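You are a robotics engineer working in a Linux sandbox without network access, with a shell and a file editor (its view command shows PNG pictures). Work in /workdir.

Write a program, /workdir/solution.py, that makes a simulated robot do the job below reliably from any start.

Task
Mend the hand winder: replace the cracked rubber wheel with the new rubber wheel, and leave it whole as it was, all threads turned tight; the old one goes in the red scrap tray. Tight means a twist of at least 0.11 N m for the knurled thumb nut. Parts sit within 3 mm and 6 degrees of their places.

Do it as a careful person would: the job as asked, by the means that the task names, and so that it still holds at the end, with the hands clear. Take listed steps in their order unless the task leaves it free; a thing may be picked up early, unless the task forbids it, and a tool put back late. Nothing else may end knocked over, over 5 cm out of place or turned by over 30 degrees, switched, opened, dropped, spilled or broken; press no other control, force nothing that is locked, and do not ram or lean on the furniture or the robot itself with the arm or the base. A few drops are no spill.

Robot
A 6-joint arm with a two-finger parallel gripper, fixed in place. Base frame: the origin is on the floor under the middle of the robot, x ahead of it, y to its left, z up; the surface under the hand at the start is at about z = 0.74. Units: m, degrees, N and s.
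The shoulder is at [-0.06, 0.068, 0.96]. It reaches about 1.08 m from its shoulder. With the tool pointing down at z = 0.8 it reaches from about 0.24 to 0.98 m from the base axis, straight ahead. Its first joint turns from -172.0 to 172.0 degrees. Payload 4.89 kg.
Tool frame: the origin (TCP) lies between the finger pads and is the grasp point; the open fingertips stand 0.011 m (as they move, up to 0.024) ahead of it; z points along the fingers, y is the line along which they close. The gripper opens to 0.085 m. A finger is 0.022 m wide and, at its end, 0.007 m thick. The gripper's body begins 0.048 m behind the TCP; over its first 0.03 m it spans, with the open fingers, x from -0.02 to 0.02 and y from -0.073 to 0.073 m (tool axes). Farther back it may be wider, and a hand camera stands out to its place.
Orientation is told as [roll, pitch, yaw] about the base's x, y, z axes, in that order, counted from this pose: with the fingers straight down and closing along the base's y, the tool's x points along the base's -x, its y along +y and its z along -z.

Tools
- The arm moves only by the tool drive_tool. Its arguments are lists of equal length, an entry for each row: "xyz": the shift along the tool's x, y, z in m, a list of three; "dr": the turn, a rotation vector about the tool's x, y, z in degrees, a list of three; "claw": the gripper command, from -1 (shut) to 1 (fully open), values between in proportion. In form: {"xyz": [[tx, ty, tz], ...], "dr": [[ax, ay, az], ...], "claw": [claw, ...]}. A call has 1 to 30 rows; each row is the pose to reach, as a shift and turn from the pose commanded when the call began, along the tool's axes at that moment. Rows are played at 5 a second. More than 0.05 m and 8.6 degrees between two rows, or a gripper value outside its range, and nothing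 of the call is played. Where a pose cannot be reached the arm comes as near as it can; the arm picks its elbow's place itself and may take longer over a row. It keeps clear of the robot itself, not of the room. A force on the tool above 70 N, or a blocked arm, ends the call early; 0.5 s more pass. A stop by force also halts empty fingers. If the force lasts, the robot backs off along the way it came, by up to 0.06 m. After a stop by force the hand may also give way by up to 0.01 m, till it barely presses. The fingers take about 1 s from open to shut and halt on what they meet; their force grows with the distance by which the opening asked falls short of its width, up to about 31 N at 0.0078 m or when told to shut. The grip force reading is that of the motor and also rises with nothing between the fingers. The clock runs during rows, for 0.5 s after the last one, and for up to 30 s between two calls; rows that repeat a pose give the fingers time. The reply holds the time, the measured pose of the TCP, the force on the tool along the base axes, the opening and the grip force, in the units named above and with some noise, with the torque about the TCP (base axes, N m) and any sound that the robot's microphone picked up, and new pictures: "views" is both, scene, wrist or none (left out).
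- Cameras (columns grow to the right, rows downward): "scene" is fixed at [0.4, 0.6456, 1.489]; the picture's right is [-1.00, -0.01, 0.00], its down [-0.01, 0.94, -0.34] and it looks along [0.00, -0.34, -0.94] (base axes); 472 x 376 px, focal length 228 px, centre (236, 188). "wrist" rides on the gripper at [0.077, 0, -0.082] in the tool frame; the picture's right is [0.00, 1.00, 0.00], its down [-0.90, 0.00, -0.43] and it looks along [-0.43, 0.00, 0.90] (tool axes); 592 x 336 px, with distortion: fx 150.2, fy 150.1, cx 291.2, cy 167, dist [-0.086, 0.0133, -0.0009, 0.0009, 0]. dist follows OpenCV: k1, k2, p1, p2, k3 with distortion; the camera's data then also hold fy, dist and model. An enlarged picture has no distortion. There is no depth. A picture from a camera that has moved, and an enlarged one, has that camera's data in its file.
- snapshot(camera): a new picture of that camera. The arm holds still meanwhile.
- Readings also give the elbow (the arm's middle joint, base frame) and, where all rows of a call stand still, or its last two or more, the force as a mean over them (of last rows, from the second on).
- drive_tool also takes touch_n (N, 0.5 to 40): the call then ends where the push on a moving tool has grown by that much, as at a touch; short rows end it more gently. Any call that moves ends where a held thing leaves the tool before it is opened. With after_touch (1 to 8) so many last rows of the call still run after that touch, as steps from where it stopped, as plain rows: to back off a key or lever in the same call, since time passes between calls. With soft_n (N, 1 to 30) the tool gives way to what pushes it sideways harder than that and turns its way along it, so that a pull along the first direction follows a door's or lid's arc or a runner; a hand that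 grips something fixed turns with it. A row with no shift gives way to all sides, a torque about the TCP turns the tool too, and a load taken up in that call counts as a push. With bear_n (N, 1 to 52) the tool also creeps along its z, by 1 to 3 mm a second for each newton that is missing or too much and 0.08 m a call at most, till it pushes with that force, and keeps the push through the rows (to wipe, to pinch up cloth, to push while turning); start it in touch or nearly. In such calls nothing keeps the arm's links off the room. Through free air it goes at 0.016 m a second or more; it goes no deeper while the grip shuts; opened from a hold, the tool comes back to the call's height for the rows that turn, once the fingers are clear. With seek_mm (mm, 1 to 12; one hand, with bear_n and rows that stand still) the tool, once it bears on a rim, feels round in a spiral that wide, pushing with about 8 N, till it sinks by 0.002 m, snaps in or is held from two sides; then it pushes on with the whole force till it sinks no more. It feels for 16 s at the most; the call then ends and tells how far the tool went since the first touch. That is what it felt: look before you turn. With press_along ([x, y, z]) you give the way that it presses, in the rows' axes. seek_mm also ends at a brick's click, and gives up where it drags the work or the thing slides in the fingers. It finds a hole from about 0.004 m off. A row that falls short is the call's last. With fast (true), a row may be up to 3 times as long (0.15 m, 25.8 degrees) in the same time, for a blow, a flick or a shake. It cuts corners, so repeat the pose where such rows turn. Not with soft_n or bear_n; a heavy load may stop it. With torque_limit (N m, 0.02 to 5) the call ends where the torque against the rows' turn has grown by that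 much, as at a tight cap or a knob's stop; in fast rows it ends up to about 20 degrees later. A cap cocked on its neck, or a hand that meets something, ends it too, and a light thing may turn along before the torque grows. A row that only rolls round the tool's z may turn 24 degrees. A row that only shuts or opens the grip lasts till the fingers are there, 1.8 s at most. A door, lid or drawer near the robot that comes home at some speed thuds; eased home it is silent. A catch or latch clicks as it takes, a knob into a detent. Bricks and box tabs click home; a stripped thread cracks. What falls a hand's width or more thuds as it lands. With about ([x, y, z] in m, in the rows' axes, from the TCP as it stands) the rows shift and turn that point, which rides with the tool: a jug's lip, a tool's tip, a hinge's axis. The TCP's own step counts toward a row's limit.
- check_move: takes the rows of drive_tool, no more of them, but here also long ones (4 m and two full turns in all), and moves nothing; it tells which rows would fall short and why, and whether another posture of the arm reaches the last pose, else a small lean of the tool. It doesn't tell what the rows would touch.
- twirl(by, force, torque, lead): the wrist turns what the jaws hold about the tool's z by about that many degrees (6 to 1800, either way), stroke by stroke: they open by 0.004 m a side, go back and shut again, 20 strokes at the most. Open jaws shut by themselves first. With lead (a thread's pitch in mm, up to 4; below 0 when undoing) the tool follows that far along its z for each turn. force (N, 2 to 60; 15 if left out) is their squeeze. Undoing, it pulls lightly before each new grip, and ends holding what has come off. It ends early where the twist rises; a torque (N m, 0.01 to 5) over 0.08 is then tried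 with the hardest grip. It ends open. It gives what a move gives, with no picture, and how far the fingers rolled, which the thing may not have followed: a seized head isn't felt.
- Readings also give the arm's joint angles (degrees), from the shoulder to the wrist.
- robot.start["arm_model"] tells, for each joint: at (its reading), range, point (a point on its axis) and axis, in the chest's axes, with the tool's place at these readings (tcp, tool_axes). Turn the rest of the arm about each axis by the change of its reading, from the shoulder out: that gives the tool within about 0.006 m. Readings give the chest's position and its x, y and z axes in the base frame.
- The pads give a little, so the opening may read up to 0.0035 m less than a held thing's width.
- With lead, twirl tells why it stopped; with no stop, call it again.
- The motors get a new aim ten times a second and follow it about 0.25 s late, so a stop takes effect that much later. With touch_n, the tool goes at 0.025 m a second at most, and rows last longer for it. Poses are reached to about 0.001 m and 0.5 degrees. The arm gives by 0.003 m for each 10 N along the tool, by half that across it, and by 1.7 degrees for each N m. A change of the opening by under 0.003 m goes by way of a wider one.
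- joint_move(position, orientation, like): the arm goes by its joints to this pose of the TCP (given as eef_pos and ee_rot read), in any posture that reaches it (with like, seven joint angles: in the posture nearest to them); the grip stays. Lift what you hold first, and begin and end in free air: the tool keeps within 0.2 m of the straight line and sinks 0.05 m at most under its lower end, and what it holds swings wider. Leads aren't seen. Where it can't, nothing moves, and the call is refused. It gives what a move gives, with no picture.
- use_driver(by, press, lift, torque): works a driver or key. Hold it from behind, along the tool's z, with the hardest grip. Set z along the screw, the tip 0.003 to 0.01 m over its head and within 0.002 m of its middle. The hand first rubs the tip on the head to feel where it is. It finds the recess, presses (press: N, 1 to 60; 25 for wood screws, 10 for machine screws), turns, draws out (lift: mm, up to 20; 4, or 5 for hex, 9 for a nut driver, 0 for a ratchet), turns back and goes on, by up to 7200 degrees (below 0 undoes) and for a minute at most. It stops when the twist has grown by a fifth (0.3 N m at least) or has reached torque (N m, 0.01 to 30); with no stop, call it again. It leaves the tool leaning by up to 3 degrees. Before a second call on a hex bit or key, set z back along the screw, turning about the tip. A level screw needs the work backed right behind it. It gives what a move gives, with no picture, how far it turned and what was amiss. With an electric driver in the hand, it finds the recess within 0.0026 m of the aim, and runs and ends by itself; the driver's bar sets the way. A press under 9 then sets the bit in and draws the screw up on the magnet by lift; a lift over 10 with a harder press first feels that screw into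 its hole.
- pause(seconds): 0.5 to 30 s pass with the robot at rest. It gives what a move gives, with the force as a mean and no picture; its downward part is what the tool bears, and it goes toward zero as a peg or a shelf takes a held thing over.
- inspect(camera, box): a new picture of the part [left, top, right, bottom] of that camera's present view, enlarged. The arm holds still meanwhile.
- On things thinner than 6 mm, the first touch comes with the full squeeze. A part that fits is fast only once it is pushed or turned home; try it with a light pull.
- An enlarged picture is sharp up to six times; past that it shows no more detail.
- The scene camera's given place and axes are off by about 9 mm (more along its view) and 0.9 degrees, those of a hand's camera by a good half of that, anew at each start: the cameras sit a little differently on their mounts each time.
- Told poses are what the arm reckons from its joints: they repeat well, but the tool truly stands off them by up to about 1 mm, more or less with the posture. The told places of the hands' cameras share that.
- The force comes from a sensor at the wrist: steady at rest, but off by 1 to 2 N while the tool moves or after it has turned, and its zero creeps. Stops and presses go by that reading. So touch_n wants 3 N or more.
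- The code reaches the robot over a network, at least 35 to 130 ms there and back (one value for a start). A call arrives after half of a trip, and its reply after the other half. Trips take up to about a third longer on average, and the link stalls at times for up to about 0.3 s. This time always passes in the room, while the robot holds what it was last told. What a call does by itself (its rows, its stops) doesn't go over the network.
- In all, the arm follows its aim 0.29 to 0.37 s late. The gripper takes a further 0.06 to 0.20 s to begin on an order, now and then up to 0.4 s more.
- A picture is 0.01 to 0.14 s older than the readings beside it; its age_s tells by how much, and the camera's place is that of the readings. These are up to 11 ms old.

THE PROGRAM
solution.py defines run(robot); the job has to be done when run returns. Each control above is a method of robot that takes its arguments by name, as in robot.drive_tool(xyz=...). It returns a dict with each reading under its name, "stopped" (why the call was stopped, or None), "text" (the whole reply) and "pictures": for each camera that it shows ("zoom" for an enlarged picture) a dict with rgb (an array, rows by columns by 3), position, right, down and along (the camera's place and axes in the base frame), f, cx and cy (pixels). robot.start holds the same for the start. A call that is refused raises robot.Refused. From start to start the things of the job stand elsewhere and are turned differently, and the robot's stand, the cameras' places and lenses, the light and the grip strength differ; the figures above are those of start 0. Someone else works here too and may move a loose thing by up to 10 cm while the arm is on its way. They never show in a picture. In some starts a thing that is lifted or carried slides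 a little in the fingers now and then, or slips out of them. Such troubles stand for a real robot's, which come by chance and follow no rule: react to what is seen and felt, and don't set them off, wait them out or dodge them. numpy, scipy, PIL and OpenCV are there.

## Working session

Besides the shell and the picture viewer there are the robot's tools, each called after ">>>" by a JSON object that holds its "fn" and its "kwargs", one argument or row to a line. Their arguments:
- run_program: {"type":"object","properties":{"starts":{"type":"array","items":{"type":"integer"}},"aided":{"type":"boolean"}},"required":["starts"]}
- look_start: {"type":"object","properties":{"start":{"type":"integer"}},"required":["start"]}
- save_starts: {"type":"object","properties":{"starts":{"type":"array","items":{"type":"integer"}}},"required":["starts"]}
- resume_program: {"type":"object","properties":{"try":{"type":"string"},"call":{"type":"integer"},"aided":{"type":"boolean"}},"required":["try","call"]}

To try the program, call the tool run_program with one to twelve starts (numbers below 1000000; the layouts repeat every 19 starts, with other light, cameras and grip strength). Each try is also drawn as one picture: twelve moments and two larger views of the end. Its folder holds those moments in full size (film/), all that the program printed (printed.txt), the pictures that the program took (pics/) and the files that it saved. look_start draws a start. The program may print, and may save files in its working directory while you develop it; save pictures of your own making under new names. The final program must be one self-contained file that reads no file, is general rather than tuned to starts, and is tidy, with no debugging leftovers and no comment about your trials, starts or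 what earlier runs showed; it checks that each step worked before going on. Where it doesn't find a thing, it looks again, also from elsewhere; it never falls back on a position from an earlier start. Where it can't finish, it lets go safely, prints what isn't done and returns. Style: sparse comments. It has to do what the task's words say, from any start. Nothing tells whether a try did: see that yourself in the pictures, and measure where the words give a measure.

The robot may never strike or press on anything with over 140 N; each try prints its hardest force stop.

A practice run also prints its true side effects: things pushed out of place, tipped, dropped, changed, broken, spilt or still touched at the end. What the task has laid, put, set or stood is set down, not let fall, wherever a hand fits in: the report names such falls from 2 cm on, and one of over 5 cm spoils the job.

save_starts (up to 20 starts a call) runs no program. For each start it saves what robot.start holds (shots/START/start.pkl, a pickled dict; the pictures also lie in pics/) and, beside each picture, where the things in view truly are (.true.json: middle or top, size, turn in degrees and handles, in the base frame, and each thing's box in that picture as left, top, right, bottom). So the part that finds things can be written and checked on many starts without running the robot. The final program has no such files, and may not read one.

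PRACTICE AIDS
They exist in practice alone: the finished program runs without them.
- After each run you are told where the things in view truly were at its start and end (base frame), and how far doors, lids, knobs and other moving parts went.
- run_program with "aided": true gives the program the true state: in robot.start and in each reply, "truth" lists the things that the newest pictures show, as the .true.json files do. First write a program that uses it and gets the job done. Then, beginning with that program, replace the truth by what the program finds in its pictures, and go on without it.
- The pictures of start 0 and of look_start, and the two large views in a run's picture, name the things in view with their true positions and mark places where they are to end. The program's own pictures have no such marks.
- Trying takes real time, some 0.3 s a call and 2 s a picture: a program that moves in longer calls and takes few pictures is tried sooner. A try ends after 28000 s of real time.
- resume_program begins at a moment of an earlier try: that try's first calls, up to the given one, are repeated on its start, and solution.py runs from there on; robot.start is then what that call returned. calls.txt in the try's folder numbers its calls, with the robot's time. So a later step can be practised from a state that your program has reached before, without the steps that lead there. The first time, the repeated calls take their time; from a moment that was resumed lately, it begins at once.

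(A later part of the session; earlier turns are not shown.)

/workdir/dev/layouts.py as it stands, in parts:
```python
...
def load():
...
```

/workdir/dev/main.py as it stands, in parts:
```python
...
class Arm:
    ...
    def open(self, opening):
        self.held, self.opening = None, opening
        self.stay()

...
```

View /workdir/v/final036.png

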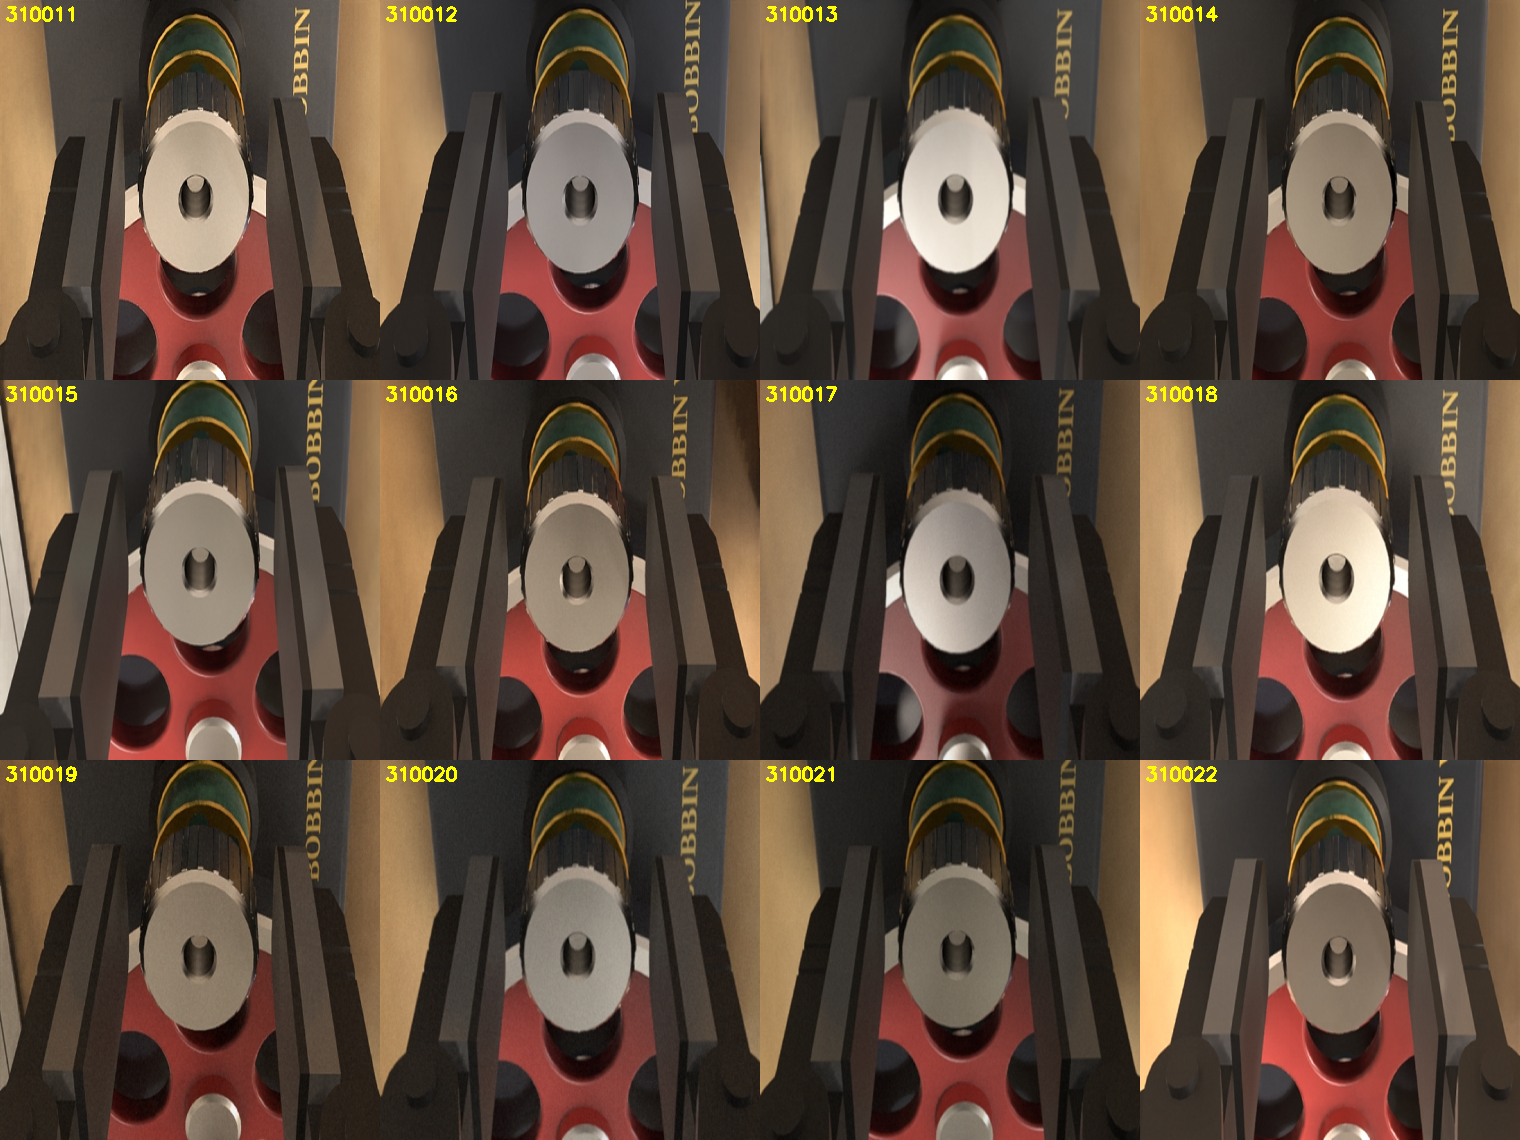

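>>> {"fn": "run_program", "kwargs": {
  "starts": [310023,310024,310025,310026,310027,310028,310029,820010,820012,820014,820015,820019]
}}

```text
start 310023: the program ran to its end; ended at 675 s after 347 calls; force stops 0; side effects: none; picture: runs/037_start310023/film.png
truly, at the start (base frame, m): new rubber wheel middle [0.387, 0.558, 0.746], turned -47.0 degrees; brass bobbin middle [0.534, 0.617, 0.775], turned 0.0 degrees; knurled thumb nut middle [0.534, 0.617, 0.788], turned 0.0 degrees; cracked rubber wheel middle [0.534, 0.617, 0.763], turned 0.0 degrees; red scrap tray top [0.503, 0.5, 0.744], turned -82.0 degrees
truly, at the end (base frame, m): new rubber wheel middle [0.534, 0.617, 0.763], turned -12.0 degrees; brass bobbin middle [0.534, 0.617, 0.775], turned 0.0 degrees; knurled thumb nut middle [0.534, 0.617, 0.789], turned -169.0 degrees; cracked rubber wheel middle [0.504, 0.502, 0.75], turned 0.0 degrees; red scrap tray top [0.503, 0.5, 0.744], turned -82.0 degrees; green pattern dial middle [0.213, 0.535, 0.896], turned to -60.0 degrees (shut -60.0, open 60.0); winder crank middle [0.466, 0.617, 0.764], turned to 0.0 degrees (shut 0.0, open 360.0); red scrap tray middle [0.503, 0.5, 0.752], turned 98.0 degrees; winder reel middle [0.6, 0.631, 0.779], turned 180.0 degrees; blue spares tray middle [0.369, 0.482, 0.748], turned 0.0 degrees; winder leaflet middle [0.526, 0.797, 0.873], turned -8.0 degrees; cream lifter lever middle [0.088, 0.576, 0.893], turned to 0.0 degrees (shut 0.0, open 55.0)
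truly, parts that move: winder crank turns from 0 (shut) to 360 (open) degrees: 0 at the start, 0 to 0 on the way, 0 at the end; green pattern dial turns from -60 (shut) to 60 (open) degrees: -60 at the start, -60 to -60 on the way, -60 at the end; cream lifter lever turns from 0 (shut) to 55 (open) degrees: 0 at the start, 0 to 0 on the way, 0 at the end
Trying again: the fingers missed the new wheel.
Trying again: the thumb nut left the fingers.
The winder is mended.

start 310024: the program ran to its end; ended at 553 s after 302 calls; force stops 0; side effects: none; picture: runs/037_start310024/film.png
truly, at the start (base frame, m): new rubber wheel middle [0.538, -0.257, 0.746], turned 124.0 degrees; knurled thumb nut middle [0.717, -0.334, 0.788], turned -90.0 degrees; red scrap tray top [0.602, -0.361, 0.744], turned -26.0 degrees
truly, at the end (base frame, m): new rubber wheel middle [0.717, -0.334, 0.763], turned 136.0 degrees; brass bobbin middle [0.717, -0.334, 0.775], turned -90.0 degrees; knurled thumb nut middle [0.717, -0.334, 0.788], turned 3.0 degrees; cracked rubber wheel middle [0.605, -0.362, 0.75], turned -101.0 degrees; red scrap tray top [0.602, -0.361, 0.744], turned -26.0 degrees; winder crank middle [0.717, -0.266, 0.764], turned to 0.0 degrees (shut 0.0, open 360.0); green pattern dial middle [0.635, -0.012, 0.896], turned to -60.0 degrees (shut -60.0, open 60.0); winder reel middle [0.731, -0.399, 0.779], turned 90.0 degrees; red scrap tray middle [0.602, -0.361, 0.752], turned 154.0 degrees; blue spares tray middle [0.582, -0.168, 0.748], turned -90.0 degrees; winder leaflet middle [0.912, -0.291, 0.873], turned -86.0 degrees; cream lifter lever middle [0.676, 0.113, 0.893], turned to 0.0 degrees (shut 0.0, open 55.0)
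truly, parts that move: green pattern dial turns from -60 (shut) to 60 (open) degrees: -60 at the start, -60 to -60 on the way, -60 at the end; winder crank turns from 0 (shut) to 360 (open) degrees: 0 at the start, 0 to 0 on the way, 0 at the end; cream lifter lever turns from 0 (shut) to 55 (open) degrees: 0 at the start, 0 to 0 on the way, 0 at the end
The winder is mended.

start 310025: the program ran to its end; ended at 613 s after 375 calls; force stops 0; side effects: none; picture: runs/037_start310025/film.png
truly, at the start (base frame, m): new rubber wheel middle [0.487, 0.534, 0.746], turned -27.0 degrees; knurled thumb nut middle [0.534, 0.617, 0.788], turned 0.0 degrees; red scrap tray top [0.664, 0.482, 0.744], turned 180.0 degrees; green pattern dial middle [0.213, 0.535, 0.896], turned to -60.0 degrees (shut -60.0, open 60.0); cream lifter lever middle [0.088, 0.576, 0.893], turned to 0.0 degrees (shut 0.0, open 55.0); blue spares tray middle [0.369, 0.482, 0.748], turned 0.0 degrees; winder crank middle [0.466, 0.617, 0.764], turned to 0.0 degrees (shut 0.0, open 360.0); winder reel middle [0.6, 0.631, 0.779], turned 180.0 degrees
truly, at the end (base frame, m): knurled thumb nut middle [0.534, 0.617, 0.788], turned 93.0 degrees; cracked rubber wheel middle [0.668, 0.483, 0.75], turned -80.0 degrees; red scrap tray top [0.664, 0.482, 0.744], turned 180.0 degrees; green pattern dial middle [0.213, 0.535, 0.896], turned to -60.0 degrees (shut -60.0, open 60.0); winder crank middle [0.466, 0.617, 0.764], turned to 0.0 degrees (shut 0.0, open 360.0); winder reel middle [0.6, 0.631, 0.779], turned 180.0 degrees; blue spares tray middle [0.369, 0.482, 0.748], turned 0.0 degrees; winder leaflet middle [0.515, 0.805, 0.873], turned -3.0 degrees; red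 scrap tray middle [0.664, 0.482, 0.752], turned 0.0 degrees; cream lifter lever middle [0.088, 0.576, 0.893], turned to 0.0 degrees (shut 0.0, open 55.0)
truly, parts that move: green pattern dial turns from -60 (shut) to 60 (open) degrees: -60 at the start, -60 to -60 on the way, -60 at the end; cream lifter lever turns from 0 (shut) to 55 (open) degrees: 0 at the start, 0 to 0 on the way, 0 at the end; winder crank turns from 0 (shut) to 360 (open) degrees: 0 at the start, 0 to 0 on the way, 0 at the end
The winder is mended.

start 310026: the program ran to its end; ended at 594 s after 334 calls; force stops 0; side effects: none; picture: runs/037_start310026/film.png
truly, at the start (base frame, m): new rubber wheel middle [0.38, 0.353, 0.746], turned -57.0 degrees; brass bobbin middle [0.584, 0.667, 0.775], turned 0.0 degrees; knurled thumb nut middle [0.584, 0.667, 0.788], turned 0.0 degrees; red scrap tray top [0.714, 0.532, 0.744], turned 180.0 degrees; green pattern dial middle [0.263, 0.585, 0.896], turned to -60.0 degrees (shut -60.0, open 60.0); blue spares tray middle [0.419, 0.532, 0.748], turned 0.0 degrees; cream lifter lever middle [0.138, 0.626, 0.893], turned to 0.0 degrees (shut 0.0, open 55.0)
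truly, at the end (base frame, m): knurled thumb nut middle [0.584, 0.667, 0.789], turned 101.0 degrees; cracked rubber wheel middle [0.717, 0.535, 0.75], turned -79.0 degrees; red scrap tray top [0.714, 0.532, 0.744], turned 180.0 degrees; green pattern dial middle [0.263, 0.585, 0.896], turned to -60.0 degrees (shut -60.0, open 60.0); winder crank middle [0.516, 0.667, 0.764], turned to 0.0 degrees (shut 0.0, open 360.0); winder reel middle [0.65, 0.681, 0.779], turned 180.0 degrees; blue spares tray middle [0.419, 0.532, 0.748], turned 0.0 degrees; winder leaflet middle [0.61, 0.855, 0.873], turned 6.0 degrees; red scrap tray middle [0.714, 0.532, 0.752], turned 0.0 degrees; cream lifter lever middle [0.138, 0.626, 0.893], turned to 0.0 degrees (shut 0.0, open 55.0)
truly, parts that move: green pattern dial turns from -60 (shut) to 60 (open) degrees: -60 at the start, -60 to -60 on the way, -60 at the end; cream lifter lever turns from 0 (shut) to 55 (open) degrees: 0 at the start, 0 to 0 on the way, 0 at the end; winder crank turns from 0 (shut) to 360 (open) degrees: 0 at the start, 0 to 0 on the way, 0 at the end
The winder is mended.

start 310027: the program ran to its end; ended at 553 s after 306 calls; force stops 0; side effects: none; picture: runs/037_start310027/film.png
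truly, at the start (base frame, m): new rubber wheel middle [0.459, 0.42, 0.746], turned -160.0 degrees; brass bobbin middle [0.534, 0.617, 0.775], turned 0.0 degrees; knurled thumb nut middle [0.534, 0.617, 0.788], turned 0.0 degrees; cracked rubber wheel middle [0.534, 0.617, 0.763], turned 0.0 degrees; red scrap tray top [0.664, 0.482, 0.744], turned 180.0 degrees; green pattern dial middle [0.213, 0.535, 0.896], turned to -60.0 degrees (shut -60.0, open 60.0); blue spares tray middle [0.369, 0.482, 0.748], turned 0.0 degrees; winder crank middle [0.466, 0.617, 0.764], turned to 0.0 degrees (shut 0.0, open 360.0); red scrap tray middle [0.664, 0.482, 0.752], turned 0.0 degrees
truly, at the end (base frame, m): new rubber wheel middle [0.534, 0.617, 0.763], turned -83.0 degrees; brass bobbin middle [0.534, 0.617, 0.775], turned -5.0 degrees; knurled thumb nut middle [0.534, 0.617, 0.789], turned 104.0 degrees; cracked rubber wheel middle [0.667, 0.483, 0.75], turned -80.0 degrees; red scrap tray top [0.664, 0.482, 0.744], turned 180.0 degrees; green pattern dial middle [0.213, 0.535, 0.896], turned to -60.0 degrees (shut -60.0, open 60.0); winder crank middle [0.466, 0.617, 0.764], turned to 0.0 degrees (shut 0.0, open 360.0); winder reel middle [0.6, 0.631, 0.779], turned 180.0 degrees; winder leaflet middle [0.515, 0.767, 0.873], turned 0.0 degrees; blue spares tray middle [0.369, 0.482, 0.748], turned 0.0 degrees; red scrap tray middle [0.664, 0.482, 0.752], turned 0.0 degrees; cream lifter lever middle [0.088, 0.576, 0.893], turned to 0.0 degrees (shut 0.0, open 55.0)
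truly, parts that move: green pattern dial turns from -60 (shut) to 60 (open) degrees: -60 at the start, -60 to -60 on the way, -60 at the end; winder crank turns from 0 (shut) to 360 (open) degrees: 0 at the start, 0 to 0 on the way, 0 at the end; cream lifter lever turns from 0 (shut) to 55 (open) degrees: 0 at the start, 0 to 0 on the way, 0 at the end
The winder is mended.

start 310028: the program ran to its end; ended at 550 s after 297 calls; force stops 0; side effects: none; picture: runs/037_start310028/film.png
truly, at the start (base frame, m): new rubber wheel middle [0.293, 0.522, 0.75], turned 115.0 degrees; brass bobbin middle [0.484, 0.617, 0.775], turned 0.0 degrees; knurled thumb nut middle [0.484, 0.617, 0.788], turned 0.0 degrees; cracked rubber wheel middle [0.484, 0.617, 0.763], turned 0.0 degrees; red scrap tray top [0.465, 0.48, 0.744], turned -126.0 degrees; red scrap tray middle [0.465, 0.48, 0.752], turned 54.0 degrees
truly, at the end (base frame, m): knurled thumb nut middle [0.484, 0.617, 0.788], turned 92.0 degrees; cracked rubber wheel middle [0.468, 0.482, 0.75], turned -27.0 degrees; red scrap tray top [0.465, 0.48, 0.744], turned -126.0 degrees; green pattern dial middle [0.163, 0.535, 0.896], turned to -60.0 degrees (shut -60.0, open 60.0); winder crank middle [0.416, 0.617, 0.764], turned to 0.0 degrees (shut 0.0, open 360.0); winder reel middle [0.55, 0.631, 0.779], turned 180.0 degrees; red scrap tray middle [0.465, 0.48, 0.752], turned 54.0 degrees; winder leaflet middle [0.442, 0.788, 0.873], turned -8.0 degrees; blue spares tray middle [0.268, 0.509, 0.748], turned 8.0 degrees; cream lifter lever middle [0.038, 0.576, 0.893], turned to 0.0 degrees (shut 0.0, open 55.0)
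truly, parts that move: green pattern dial turns from -60 (shut) to 60 (open) degrees: -60 at the start, -60 to -60 on the way, -60 at the end; winder crank turns from 0 (shut) to 360 (open) degrees: 0 at the start, 0 to 0 on the way, 0 at the end; cream lifter lever turns from 0 (shut) to 55 (open) degrees: 0 at the start, 0 to 0 on the way, 0 at the end
The winder is mended.

start 310029: the program ran to its end; ended at 591 s after 318 calls; force stops 0; side effects: none; picture: runs/037_start310029/film.png
truly, at the start (base frame, m): new rubber wheel middle [0.28, 0.614, 0.748], turned -86.0 degrees; brass bobbin middle [0.434, 0.617, 0.775], turned 0.0 degrees; knurled thumb nut middle [0.434, 0.617, 0.788], turned 0.0 degrees; cracked rubber wheel middle [0.434, 0.617, 0.763], turned 0.0 degrees; red scrap tray top [0.445, 0.491, 0.744], turned -122.0 degrees; red trip lever middle [-0.106, 0.633, 0.872], slid to 0.0 (shut 0.0, open 0.036); green pattern dial middle [0.113, 0.535, 0.896], turned to -60.0 degrees (shut -60.0, open 60.0)
truly, at the end (base frame, m): new rubber wheel middle [0.434, 0.617, 0.763], turned 94.0 degrees; brass bobbin middle [0.434, 0.616, 0.775], turned -31.0 degrees; knurled thumb nut middle [0.434, 0.617, 0.788], turned -127.0 degrees; cracked rubber wheel middle [0.448, 0.493, 0.75], turned -3.0 degrees; red scrap tray top [0.445, 0.491, 0.744], turned -122.0 degrees; green pattern dial middle [0.113, 0.535, 0.896], turned to -60.0 degrees (shut -60.0, open 60.0); winder crank middle [0.366, 0.617, 0.764], turned to 0.0 degrees (shut 0.0, open 360.0); winder reel middle [0.5, 0.631, 0.779], turned 180.0 degrees; red scrap tray middle [0.445, 0.491, 0.752], turned 58.0 degrees; blue spares tray middle [0.269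, 0.482, 0.748], turned 0.0 degrees; winder leaflet middle [0.383, 0.793, 0.873], turned -4.0 degrees; cream lifter lever middle [-0.012, 0.576, 0.893], turned to 0.0 degrees (shut 0.0, open 55.0)
truly, parts that move: red trip lever slides from 0 (shut) to 36 (open) mm: 0 at the start, 0 to 0 on the way, 0 at the end; green pattern dial turns from -60 (shut) to 60 (open) degrees: -60 at the start, -60 to -60 on the way, -60 at the end; cream lifter lever turns from 0 (shut) to 55 (open) degrees: 0 at the start, 0 to 0 on the way, 0 at the end; winder crank turns from 0 (shut) to 360 (open) degrees: 0 at the start, 0 to 0 on the way, 0 at the end
The winder is mended.

start 820010: the program ran to its end; ended at 560 s after 310 calls; force stops 0; side effects: none; picture: runs/037_start820010/film.png
truly, at the start (base frame, m): new rubber wheel middle [0.103, 0.678, 0.746], turned 140.0 degrees; knurled thumb nut middle [0.284, 0.667, 0.788], turned 0.0 degrees; red scrap tray top [0.414, 0.532, 0.744], turned 180.0 degrees; green pattern dial middle [-0.037, 0.585, 0.896], turned to -60.0 degrees (shut -60.0, open 60.0); cream lifter lever middle [-0.162, 0.626, 0.893], turned to 0.0 degrees (shut 0.0, open 55.0); blue spares tray middle [0.119, 0.532, 0.748], turned 0.0 degrees; winder crank middle [0.216, 0.667, 0.764], turned to 0.0 degrees (shut 0.0, open 360.0)
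truly, at the end (base frame, m): knurled thumb nut middle [0.284, 0.667, 0.789], turned 101.0 degrees; cracked rubber wheel middle [0.416, 0.532, 0.75], turned -64.0 degrees; red scrap tray top [0.414, 0.532, 0.744], turned 180.0 degrees; winder crank middle [0.216, 0.667, 0.764], turned to 0.0 degrees (shut 0.0, open 360.0); winder reel middle [0.35, 0.681, 0.779], turned 180.0 degrees; green pattern dial middle [-0.037, 0.585, 0.896], turned to -60.0 degrees (shut -60.0, open 60.0); blue spares tray middle [0.119, 0.532, 0.748], turned 0.0 degrees; red scrap tray middle [0.414, 0.532, 0.752], turned 0.0 degrees; winder leaflet middle [0.231, 0.872, 0.873], turned 0.0 degrees
truly, parts that move: green pattern dial turns from -60 (shut) to 60 (open) degrees: -60 at the start, -60 to -60 on the way, -60 at the end; cream lifter lever turns from 0 (shut) to 55 (open) degrees: 0 at the start, 0 to 0 on the way, 0 at the end; winder crank turns from 0 (shut) to 360 (open) degrees: 0 at the start, 0 to 0 on the way, 0 at the end
The winder is mended.

start 820012: the program ran to its end; ended at 495 s after 285 calls; force stops 0; side effects: none; picture: runs/037_start820012/film.png
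truly, at the start (base frame, m): new rubber wheel middle [0.3, 0.563, 0.746], turned -149.0 degrees; brass bobbin middle [0.434, 0.617, 0.775], turned 0.0 degrees; knurled thumb nut middle [0.434, 0.617, 0.788], turned 0.0 degrees; cracked rubber wheel middle [0.434, 0.617, 0.763], turned 0.0 degrees; red scrap tray top [0.564, 0.482, 0.744], turned 180.0 degrees; blue spares tray middle [0.269, 0.482, 0.748], turned 0.0 degrees; green pattern dial middle [0.113, 0.535, 0.896], turned to -60.0 degrees (shut -60.0, open 60.0); winder crank middle [0.366, 0.617, 0.764], turned to 0.0 degrees (shut 0.0, open 360.0); red scrap tray middle [0.564, 0.482, 0.752], turned 0.0 degrees; winder reel middle [0.5, 0.631, 0.779], turned 180.0 degrees
truly, at the end (base frame, m): knurled thumb nut middle [0.434, 0.617, 0.788], turned -81.0 degrees; cracked rubber wheel middle [0.568, 0.481, 0.75], turned -81.0 degrees; red scrap tray top [0.564, 0.482, 0.744], turned 180.0 degrees; green pattern dial middle [0.113, 0.535, 0.896], turned to -60.0 degrees (shut -60.0, open 60.0); winder crank middle [0.366, 0.617, 0.764], turned to 0.0 degrees (shut 0.0, open 360.0); winder reel middle [0.5, 0.631, 0.779], turned 180.0 degrees; blue spares tray middle [0.269, 0.482, 0.748], turned 0.0 degrees; winder leaflet middle [0.444, 0.805, 0.873], turned -6.0 degrees; red scrap tray middle [0.564, 0.482, 0.752], turned 0.0 degrees; cream lifter lever middle [-0.012, 0.576, 0.893], turned to 0.0 degrees (shut 0.0, open 55.0)
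truly, parts that move: green pattern dial turns from -60 (shut) to 60 (open) degrees: -60 at the start, -60 to -60 on the way, -60 at the end; winder crank turns from 0 (shut) to 360 (open) degrees: 0 at the start, 0 to 0 on the way, 0 at the end; cream lifter lever turns from 0 (shut) to 55 (open) degrees: 0 at the start, 0 to 0 on the way, 0 at the end
The winder is mended.

start 820014: the program ran to its end; ended at 555 s after 304 calls; force stops 0; side effects: none; picture: runs/037_start820014/film.png
truly, at the start (base frame, m): new rubber wheel middle [0.629, 0.114, 0.746], turned 91.0 degrees; knurled thumb nut middle [0.767, -0.184, 0.788], turned -90.0 degrees; red scrap tray top [0.654, -0.198, 0.744], turned -170.0 degrees; green pattern dial middle [0.685, 0.137, 0.896], turned to -60.0 degrees (shut -60.0, open 60.0); cream lifter lever middle [0.726, 0.262, 0.893], turned to 0.0 degrees (shut 0.0, open 55.0); blue spares tray middle [0.632, -0.019, 0.748], turned -90.0 degrees; winder crank middle [0.767, -0.116, 0.764], turned to 0.0 degrees (shut 0.0, open 360.0); spare machine foot holder middle [0.753, 0.332, 0.854], slid to 0.0 (shut 0.0, open 0.009); red scrap tray middle [0.654, -0.198, 0.752], turned 10.0 degrees
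truly, at the end (base frame, m): new rubber wheel middle [0.767, -0.184, 0.763], turned 133.0 degrees; brass bobbin middle [0.767, -0.184, 0.775], turned -90.0 degrees; knurled thumb nut middle [0.767, -0.184, 0.788], turned -15.0 degrees; cracked rubber wheel middle [0.66, -0.2, 0.75], turned -90.0 degrees; red scrap tray top [0.654, -0.198, 0.744], turned -170.0 degrees; winder crank middle [0.767, -0.116, 0.764], turned to 0.0 degrees (shut 0.0, open 360.0); winder reel middle [0.781, -0.25, 0.779], turned 90.0 degrees; red scrap tray middle [0.654, -0.198, 0.752], turned 10.0 degrees; green pattern dial middle [0.685, 0.137, 0.896], turned to -60.0 degrees (shut -60.0, open 60.0); blue spares tray middle [0.632, -0.019, 0.748], turned -90.0 degrees; winder leaflet middle [0.946, -0.164, 0.873], turned -87.0 degrees
truly, parts that move: green pattern dial turns from -60 (shut) to 60 (open) degrees: -60 at the start, -60 to -60 on the way, -60 at the end; cream lifter lever turns from 0 (shut) to 55 (open) degrees: 0 at the start, 0 to 0 on the way, 0 at the end; winder crank turns from 0 (shut) to 360 (open) degrees: 0 at the start, 0 to 0 on the way, 0 at the end; spare machine foot holder slides from 0 (shut) to 9 (open) mm: 0 at the start, 0 to 0 on the way, 0 at the end
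The winder is mended.

start 820015: the program ran to its end; ended at 545 s after 301 calls; force stops 0; side effects: none; picture: runs/037_start820015/film.png
truly, at the start (base frame, m): new rubber wheel middle [0.404, 0.393, 0.746], turned -110.0 degrees; knurled thumb nut middle [0.584, 0.667, 0.788], turned 0.0 degrees; red scrap tray top [0.714, 0.532, 0.744], turned 180.0 degrees; cream lifter lever middle [0.138, 0.626, 0.893], turned to 0.0 degrees (shut 0.0, open 55.0); spare machine foot holder middle [0.068, 0.653, 0.854], slid to 0.0 (shut 0.0, open 0.009); red trip lever middle [0.043, 0.683, 0.872], slid to 0.0 (shut 0.0, open 0.036); green pattern dial middle [0.263, 0.585, 0.896], turned to -60.0 degrees (shut -60.0, open 60.0)
truly, at the end (base frame, m): knurled thumb nut middle [0.584, 0.667, 0.788], turned 101.0 degrees; cracked rubber wheel middle [0.719, 0.534, 0.75], turned -79.0 degrees; red scrap tray top [0.714, 0.532, 0.744], turned 180.0 degrees; green pattern dial middle [0.263, 0.585, 0.896], turned to -60.0 degrees (shut -60.0, open 60.0); winder crank middle [0.516, 0.667, 0.764], turned to 0.0 degrees (shut 0.0, open 360.0); winder reel middle [0.65, 0.681, 0.779], turned -180.0 degrees; blue spares tray middle [0.419, 0.532, 0.748], turned 0.0 degrees; winder leaflet middle [0.538, 0.859, 0.873], turned -1.0 degrees; red scrap tray middle [0.714, 0.532, 0.752], turned 0.0 degrees; cream lifter lever middle [0.138, 0.626, 0.893], turned to 0.0 degrees (shut 0.0, open 55.0)
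truly, parts that move: cream lifter lever turns from 0 (shut) to 55 (open) degrees: 0 at the start, 0 to 0 on the way, 0 at the end; spare machine foot holder slides from 0 (shut) to 9 (open) mm: 0 at the start, 0 to 0 on the way, 0 at the end; red trip lever slides from 0 (shut) to 36 (open) mm: 0 at the start, 0 to 0 on the way, 0 at the end; green pattern dial turns from -60 (shut) to 60 (open) degrees: -60 at the start, -60 to -60 on the way, -60 at the end; winder crank turns from 0 (shut) to 360 (open) degrees: 0 at the start, 0 to 0 on the way, 0 at the end
The winder is mended.

start 820019: the program ran to its end; ended at 538 s after 336 calls; force stops 0; side effects: none; picture: runs/037_start820019/film.png
truly, at the start (base frame, m): new rubber wheel middle [0.309, 0.678, 0.746], turned 86.0 degrees; brass bobbin middle [0.334, 0.617, 0.775], turned 0.0 degrees; knurled thumb nut middle [0.334, 0.617, 0.788], turned 0.0 degrees; red scrap tray top [0.464, 0.482, 0.744], turned 180.0 degrees; green pattern dial middle [0.013, 0.535, 0.896], turned to -60.0 degrees (shut -60.0, open 60.0); blue spares tray middle [0.169, 0.482, 0.748], turned 0.0 degrees; winder crank middle [0.266, 0.617, 0.764], turned to 0.0 degrees (shut 0.0, open 360.0); winder reel middle [0.4, 0.631, 0.779], turned -180.0 degrees; red scrap tray middle [0.464, 0.482, 0.752], turned 0.0 degrees
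truly, at the end (base frame, m): knurled thumb nut middle [0.334, 0.617, 0.789], turned -76.0 degrees; cracked rubber wheel middle [0.468, 0.484, 0.75], turned -77.0 degrees; red scrap tray top [0.464, 0.482, 0.744], turned 180.0 degrees; winder crank middle [0.266, 0.617, 0.764], turned to 0.0 degrees (shut 0.0, open 360.0); winder reel middle [0.4, 0.631, 0.779], turned -180.0 degrees; green pattern dial middle [0.013, 0.535, 0.896], turned to -60.0 degrees (shut -60.0, open 60.0); blue spares tray middle [0.169, 0.482, 0.748], turned 0.0 degrees; red scrap tray middle [0.464, 0.482, 0.752], turned 0.0 degrees; winder leaflet middle [0.337, 0.824, 0.873], turned 1.0 degrees
truly, parts that move: green pattern dial turns from -60 (shut) to 60 (open) degrees: -60 at the start, -60 to -60 on the way, -60 at the end; winder crank turns from 0 (shut) to 360 (open) degrees: 0 at the start, 0 to 0 on the way, 0 at the end; cream lifter lever turns from 0 (shut) to 55 (open) degrees: 0 at the start, 0 to 0 on the way, 0 at the end
The winder is mended.
```

```bash
cd /workdir; cmp solution.py dev/main.py && cmp solution.py runs/037_start820019/solution.py && echo same; cat runs/03[67]_start*/printed.txt | sort | uniq -c; grep -l 'left the fingers' runs/03[67]_start*/printed.txt; python3 - <<'E'
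import glob,json,cv2,numpy as np
tiles=[]
for d in sorted(glob.glob('runs/037_start*')):
    best=None
    for f in sorted(glob.glob(d+'/pics/*_zoom.json')):
        j=json.load(open(f))
        if j['position'][2]<0.93: best=f
    im=cv2.imread(best[:-4]+'png'); im=cv2.resize(im,(300,300),interpolation=cv2.INTER_AREA)
    im=np.uint8(255*(im/255.)**0.7)
    cv2.putText(im,d[-6:],(5,20),0,0.6,(0,255,255),2); tiles.append(im)
cv2.imwrite('v/final037.png',np.vstack([np.hstack(tiles[i:i+4]) for i in range(0,12,4)]))
E
```

```text
same
     24 The winder is mended.
      1 Trying again: the fingers missed the bobbin.
      3 Trying again: the fingers missed the new wheel.
      1 Trying again: the fingers missed the thumb nut.
      1 Trying again: the thumb nut did not go onto the spindle.
      4 Trying again: the thumb nut left the fingers.
runs/036_start310019/printed.txt
runs/036_start310021/printed.txt
runs/037_start310023/printed.txt
```

View /workdir/v/final037.png

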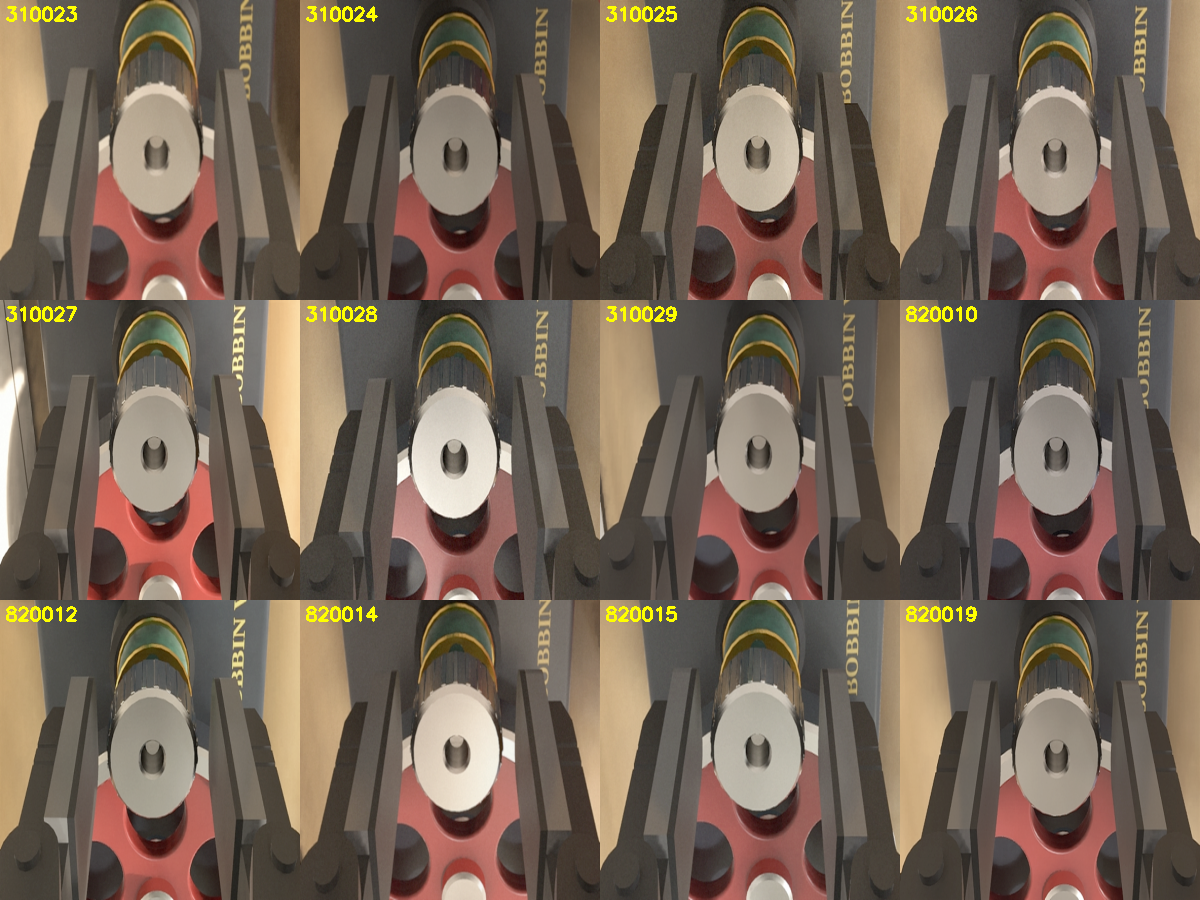

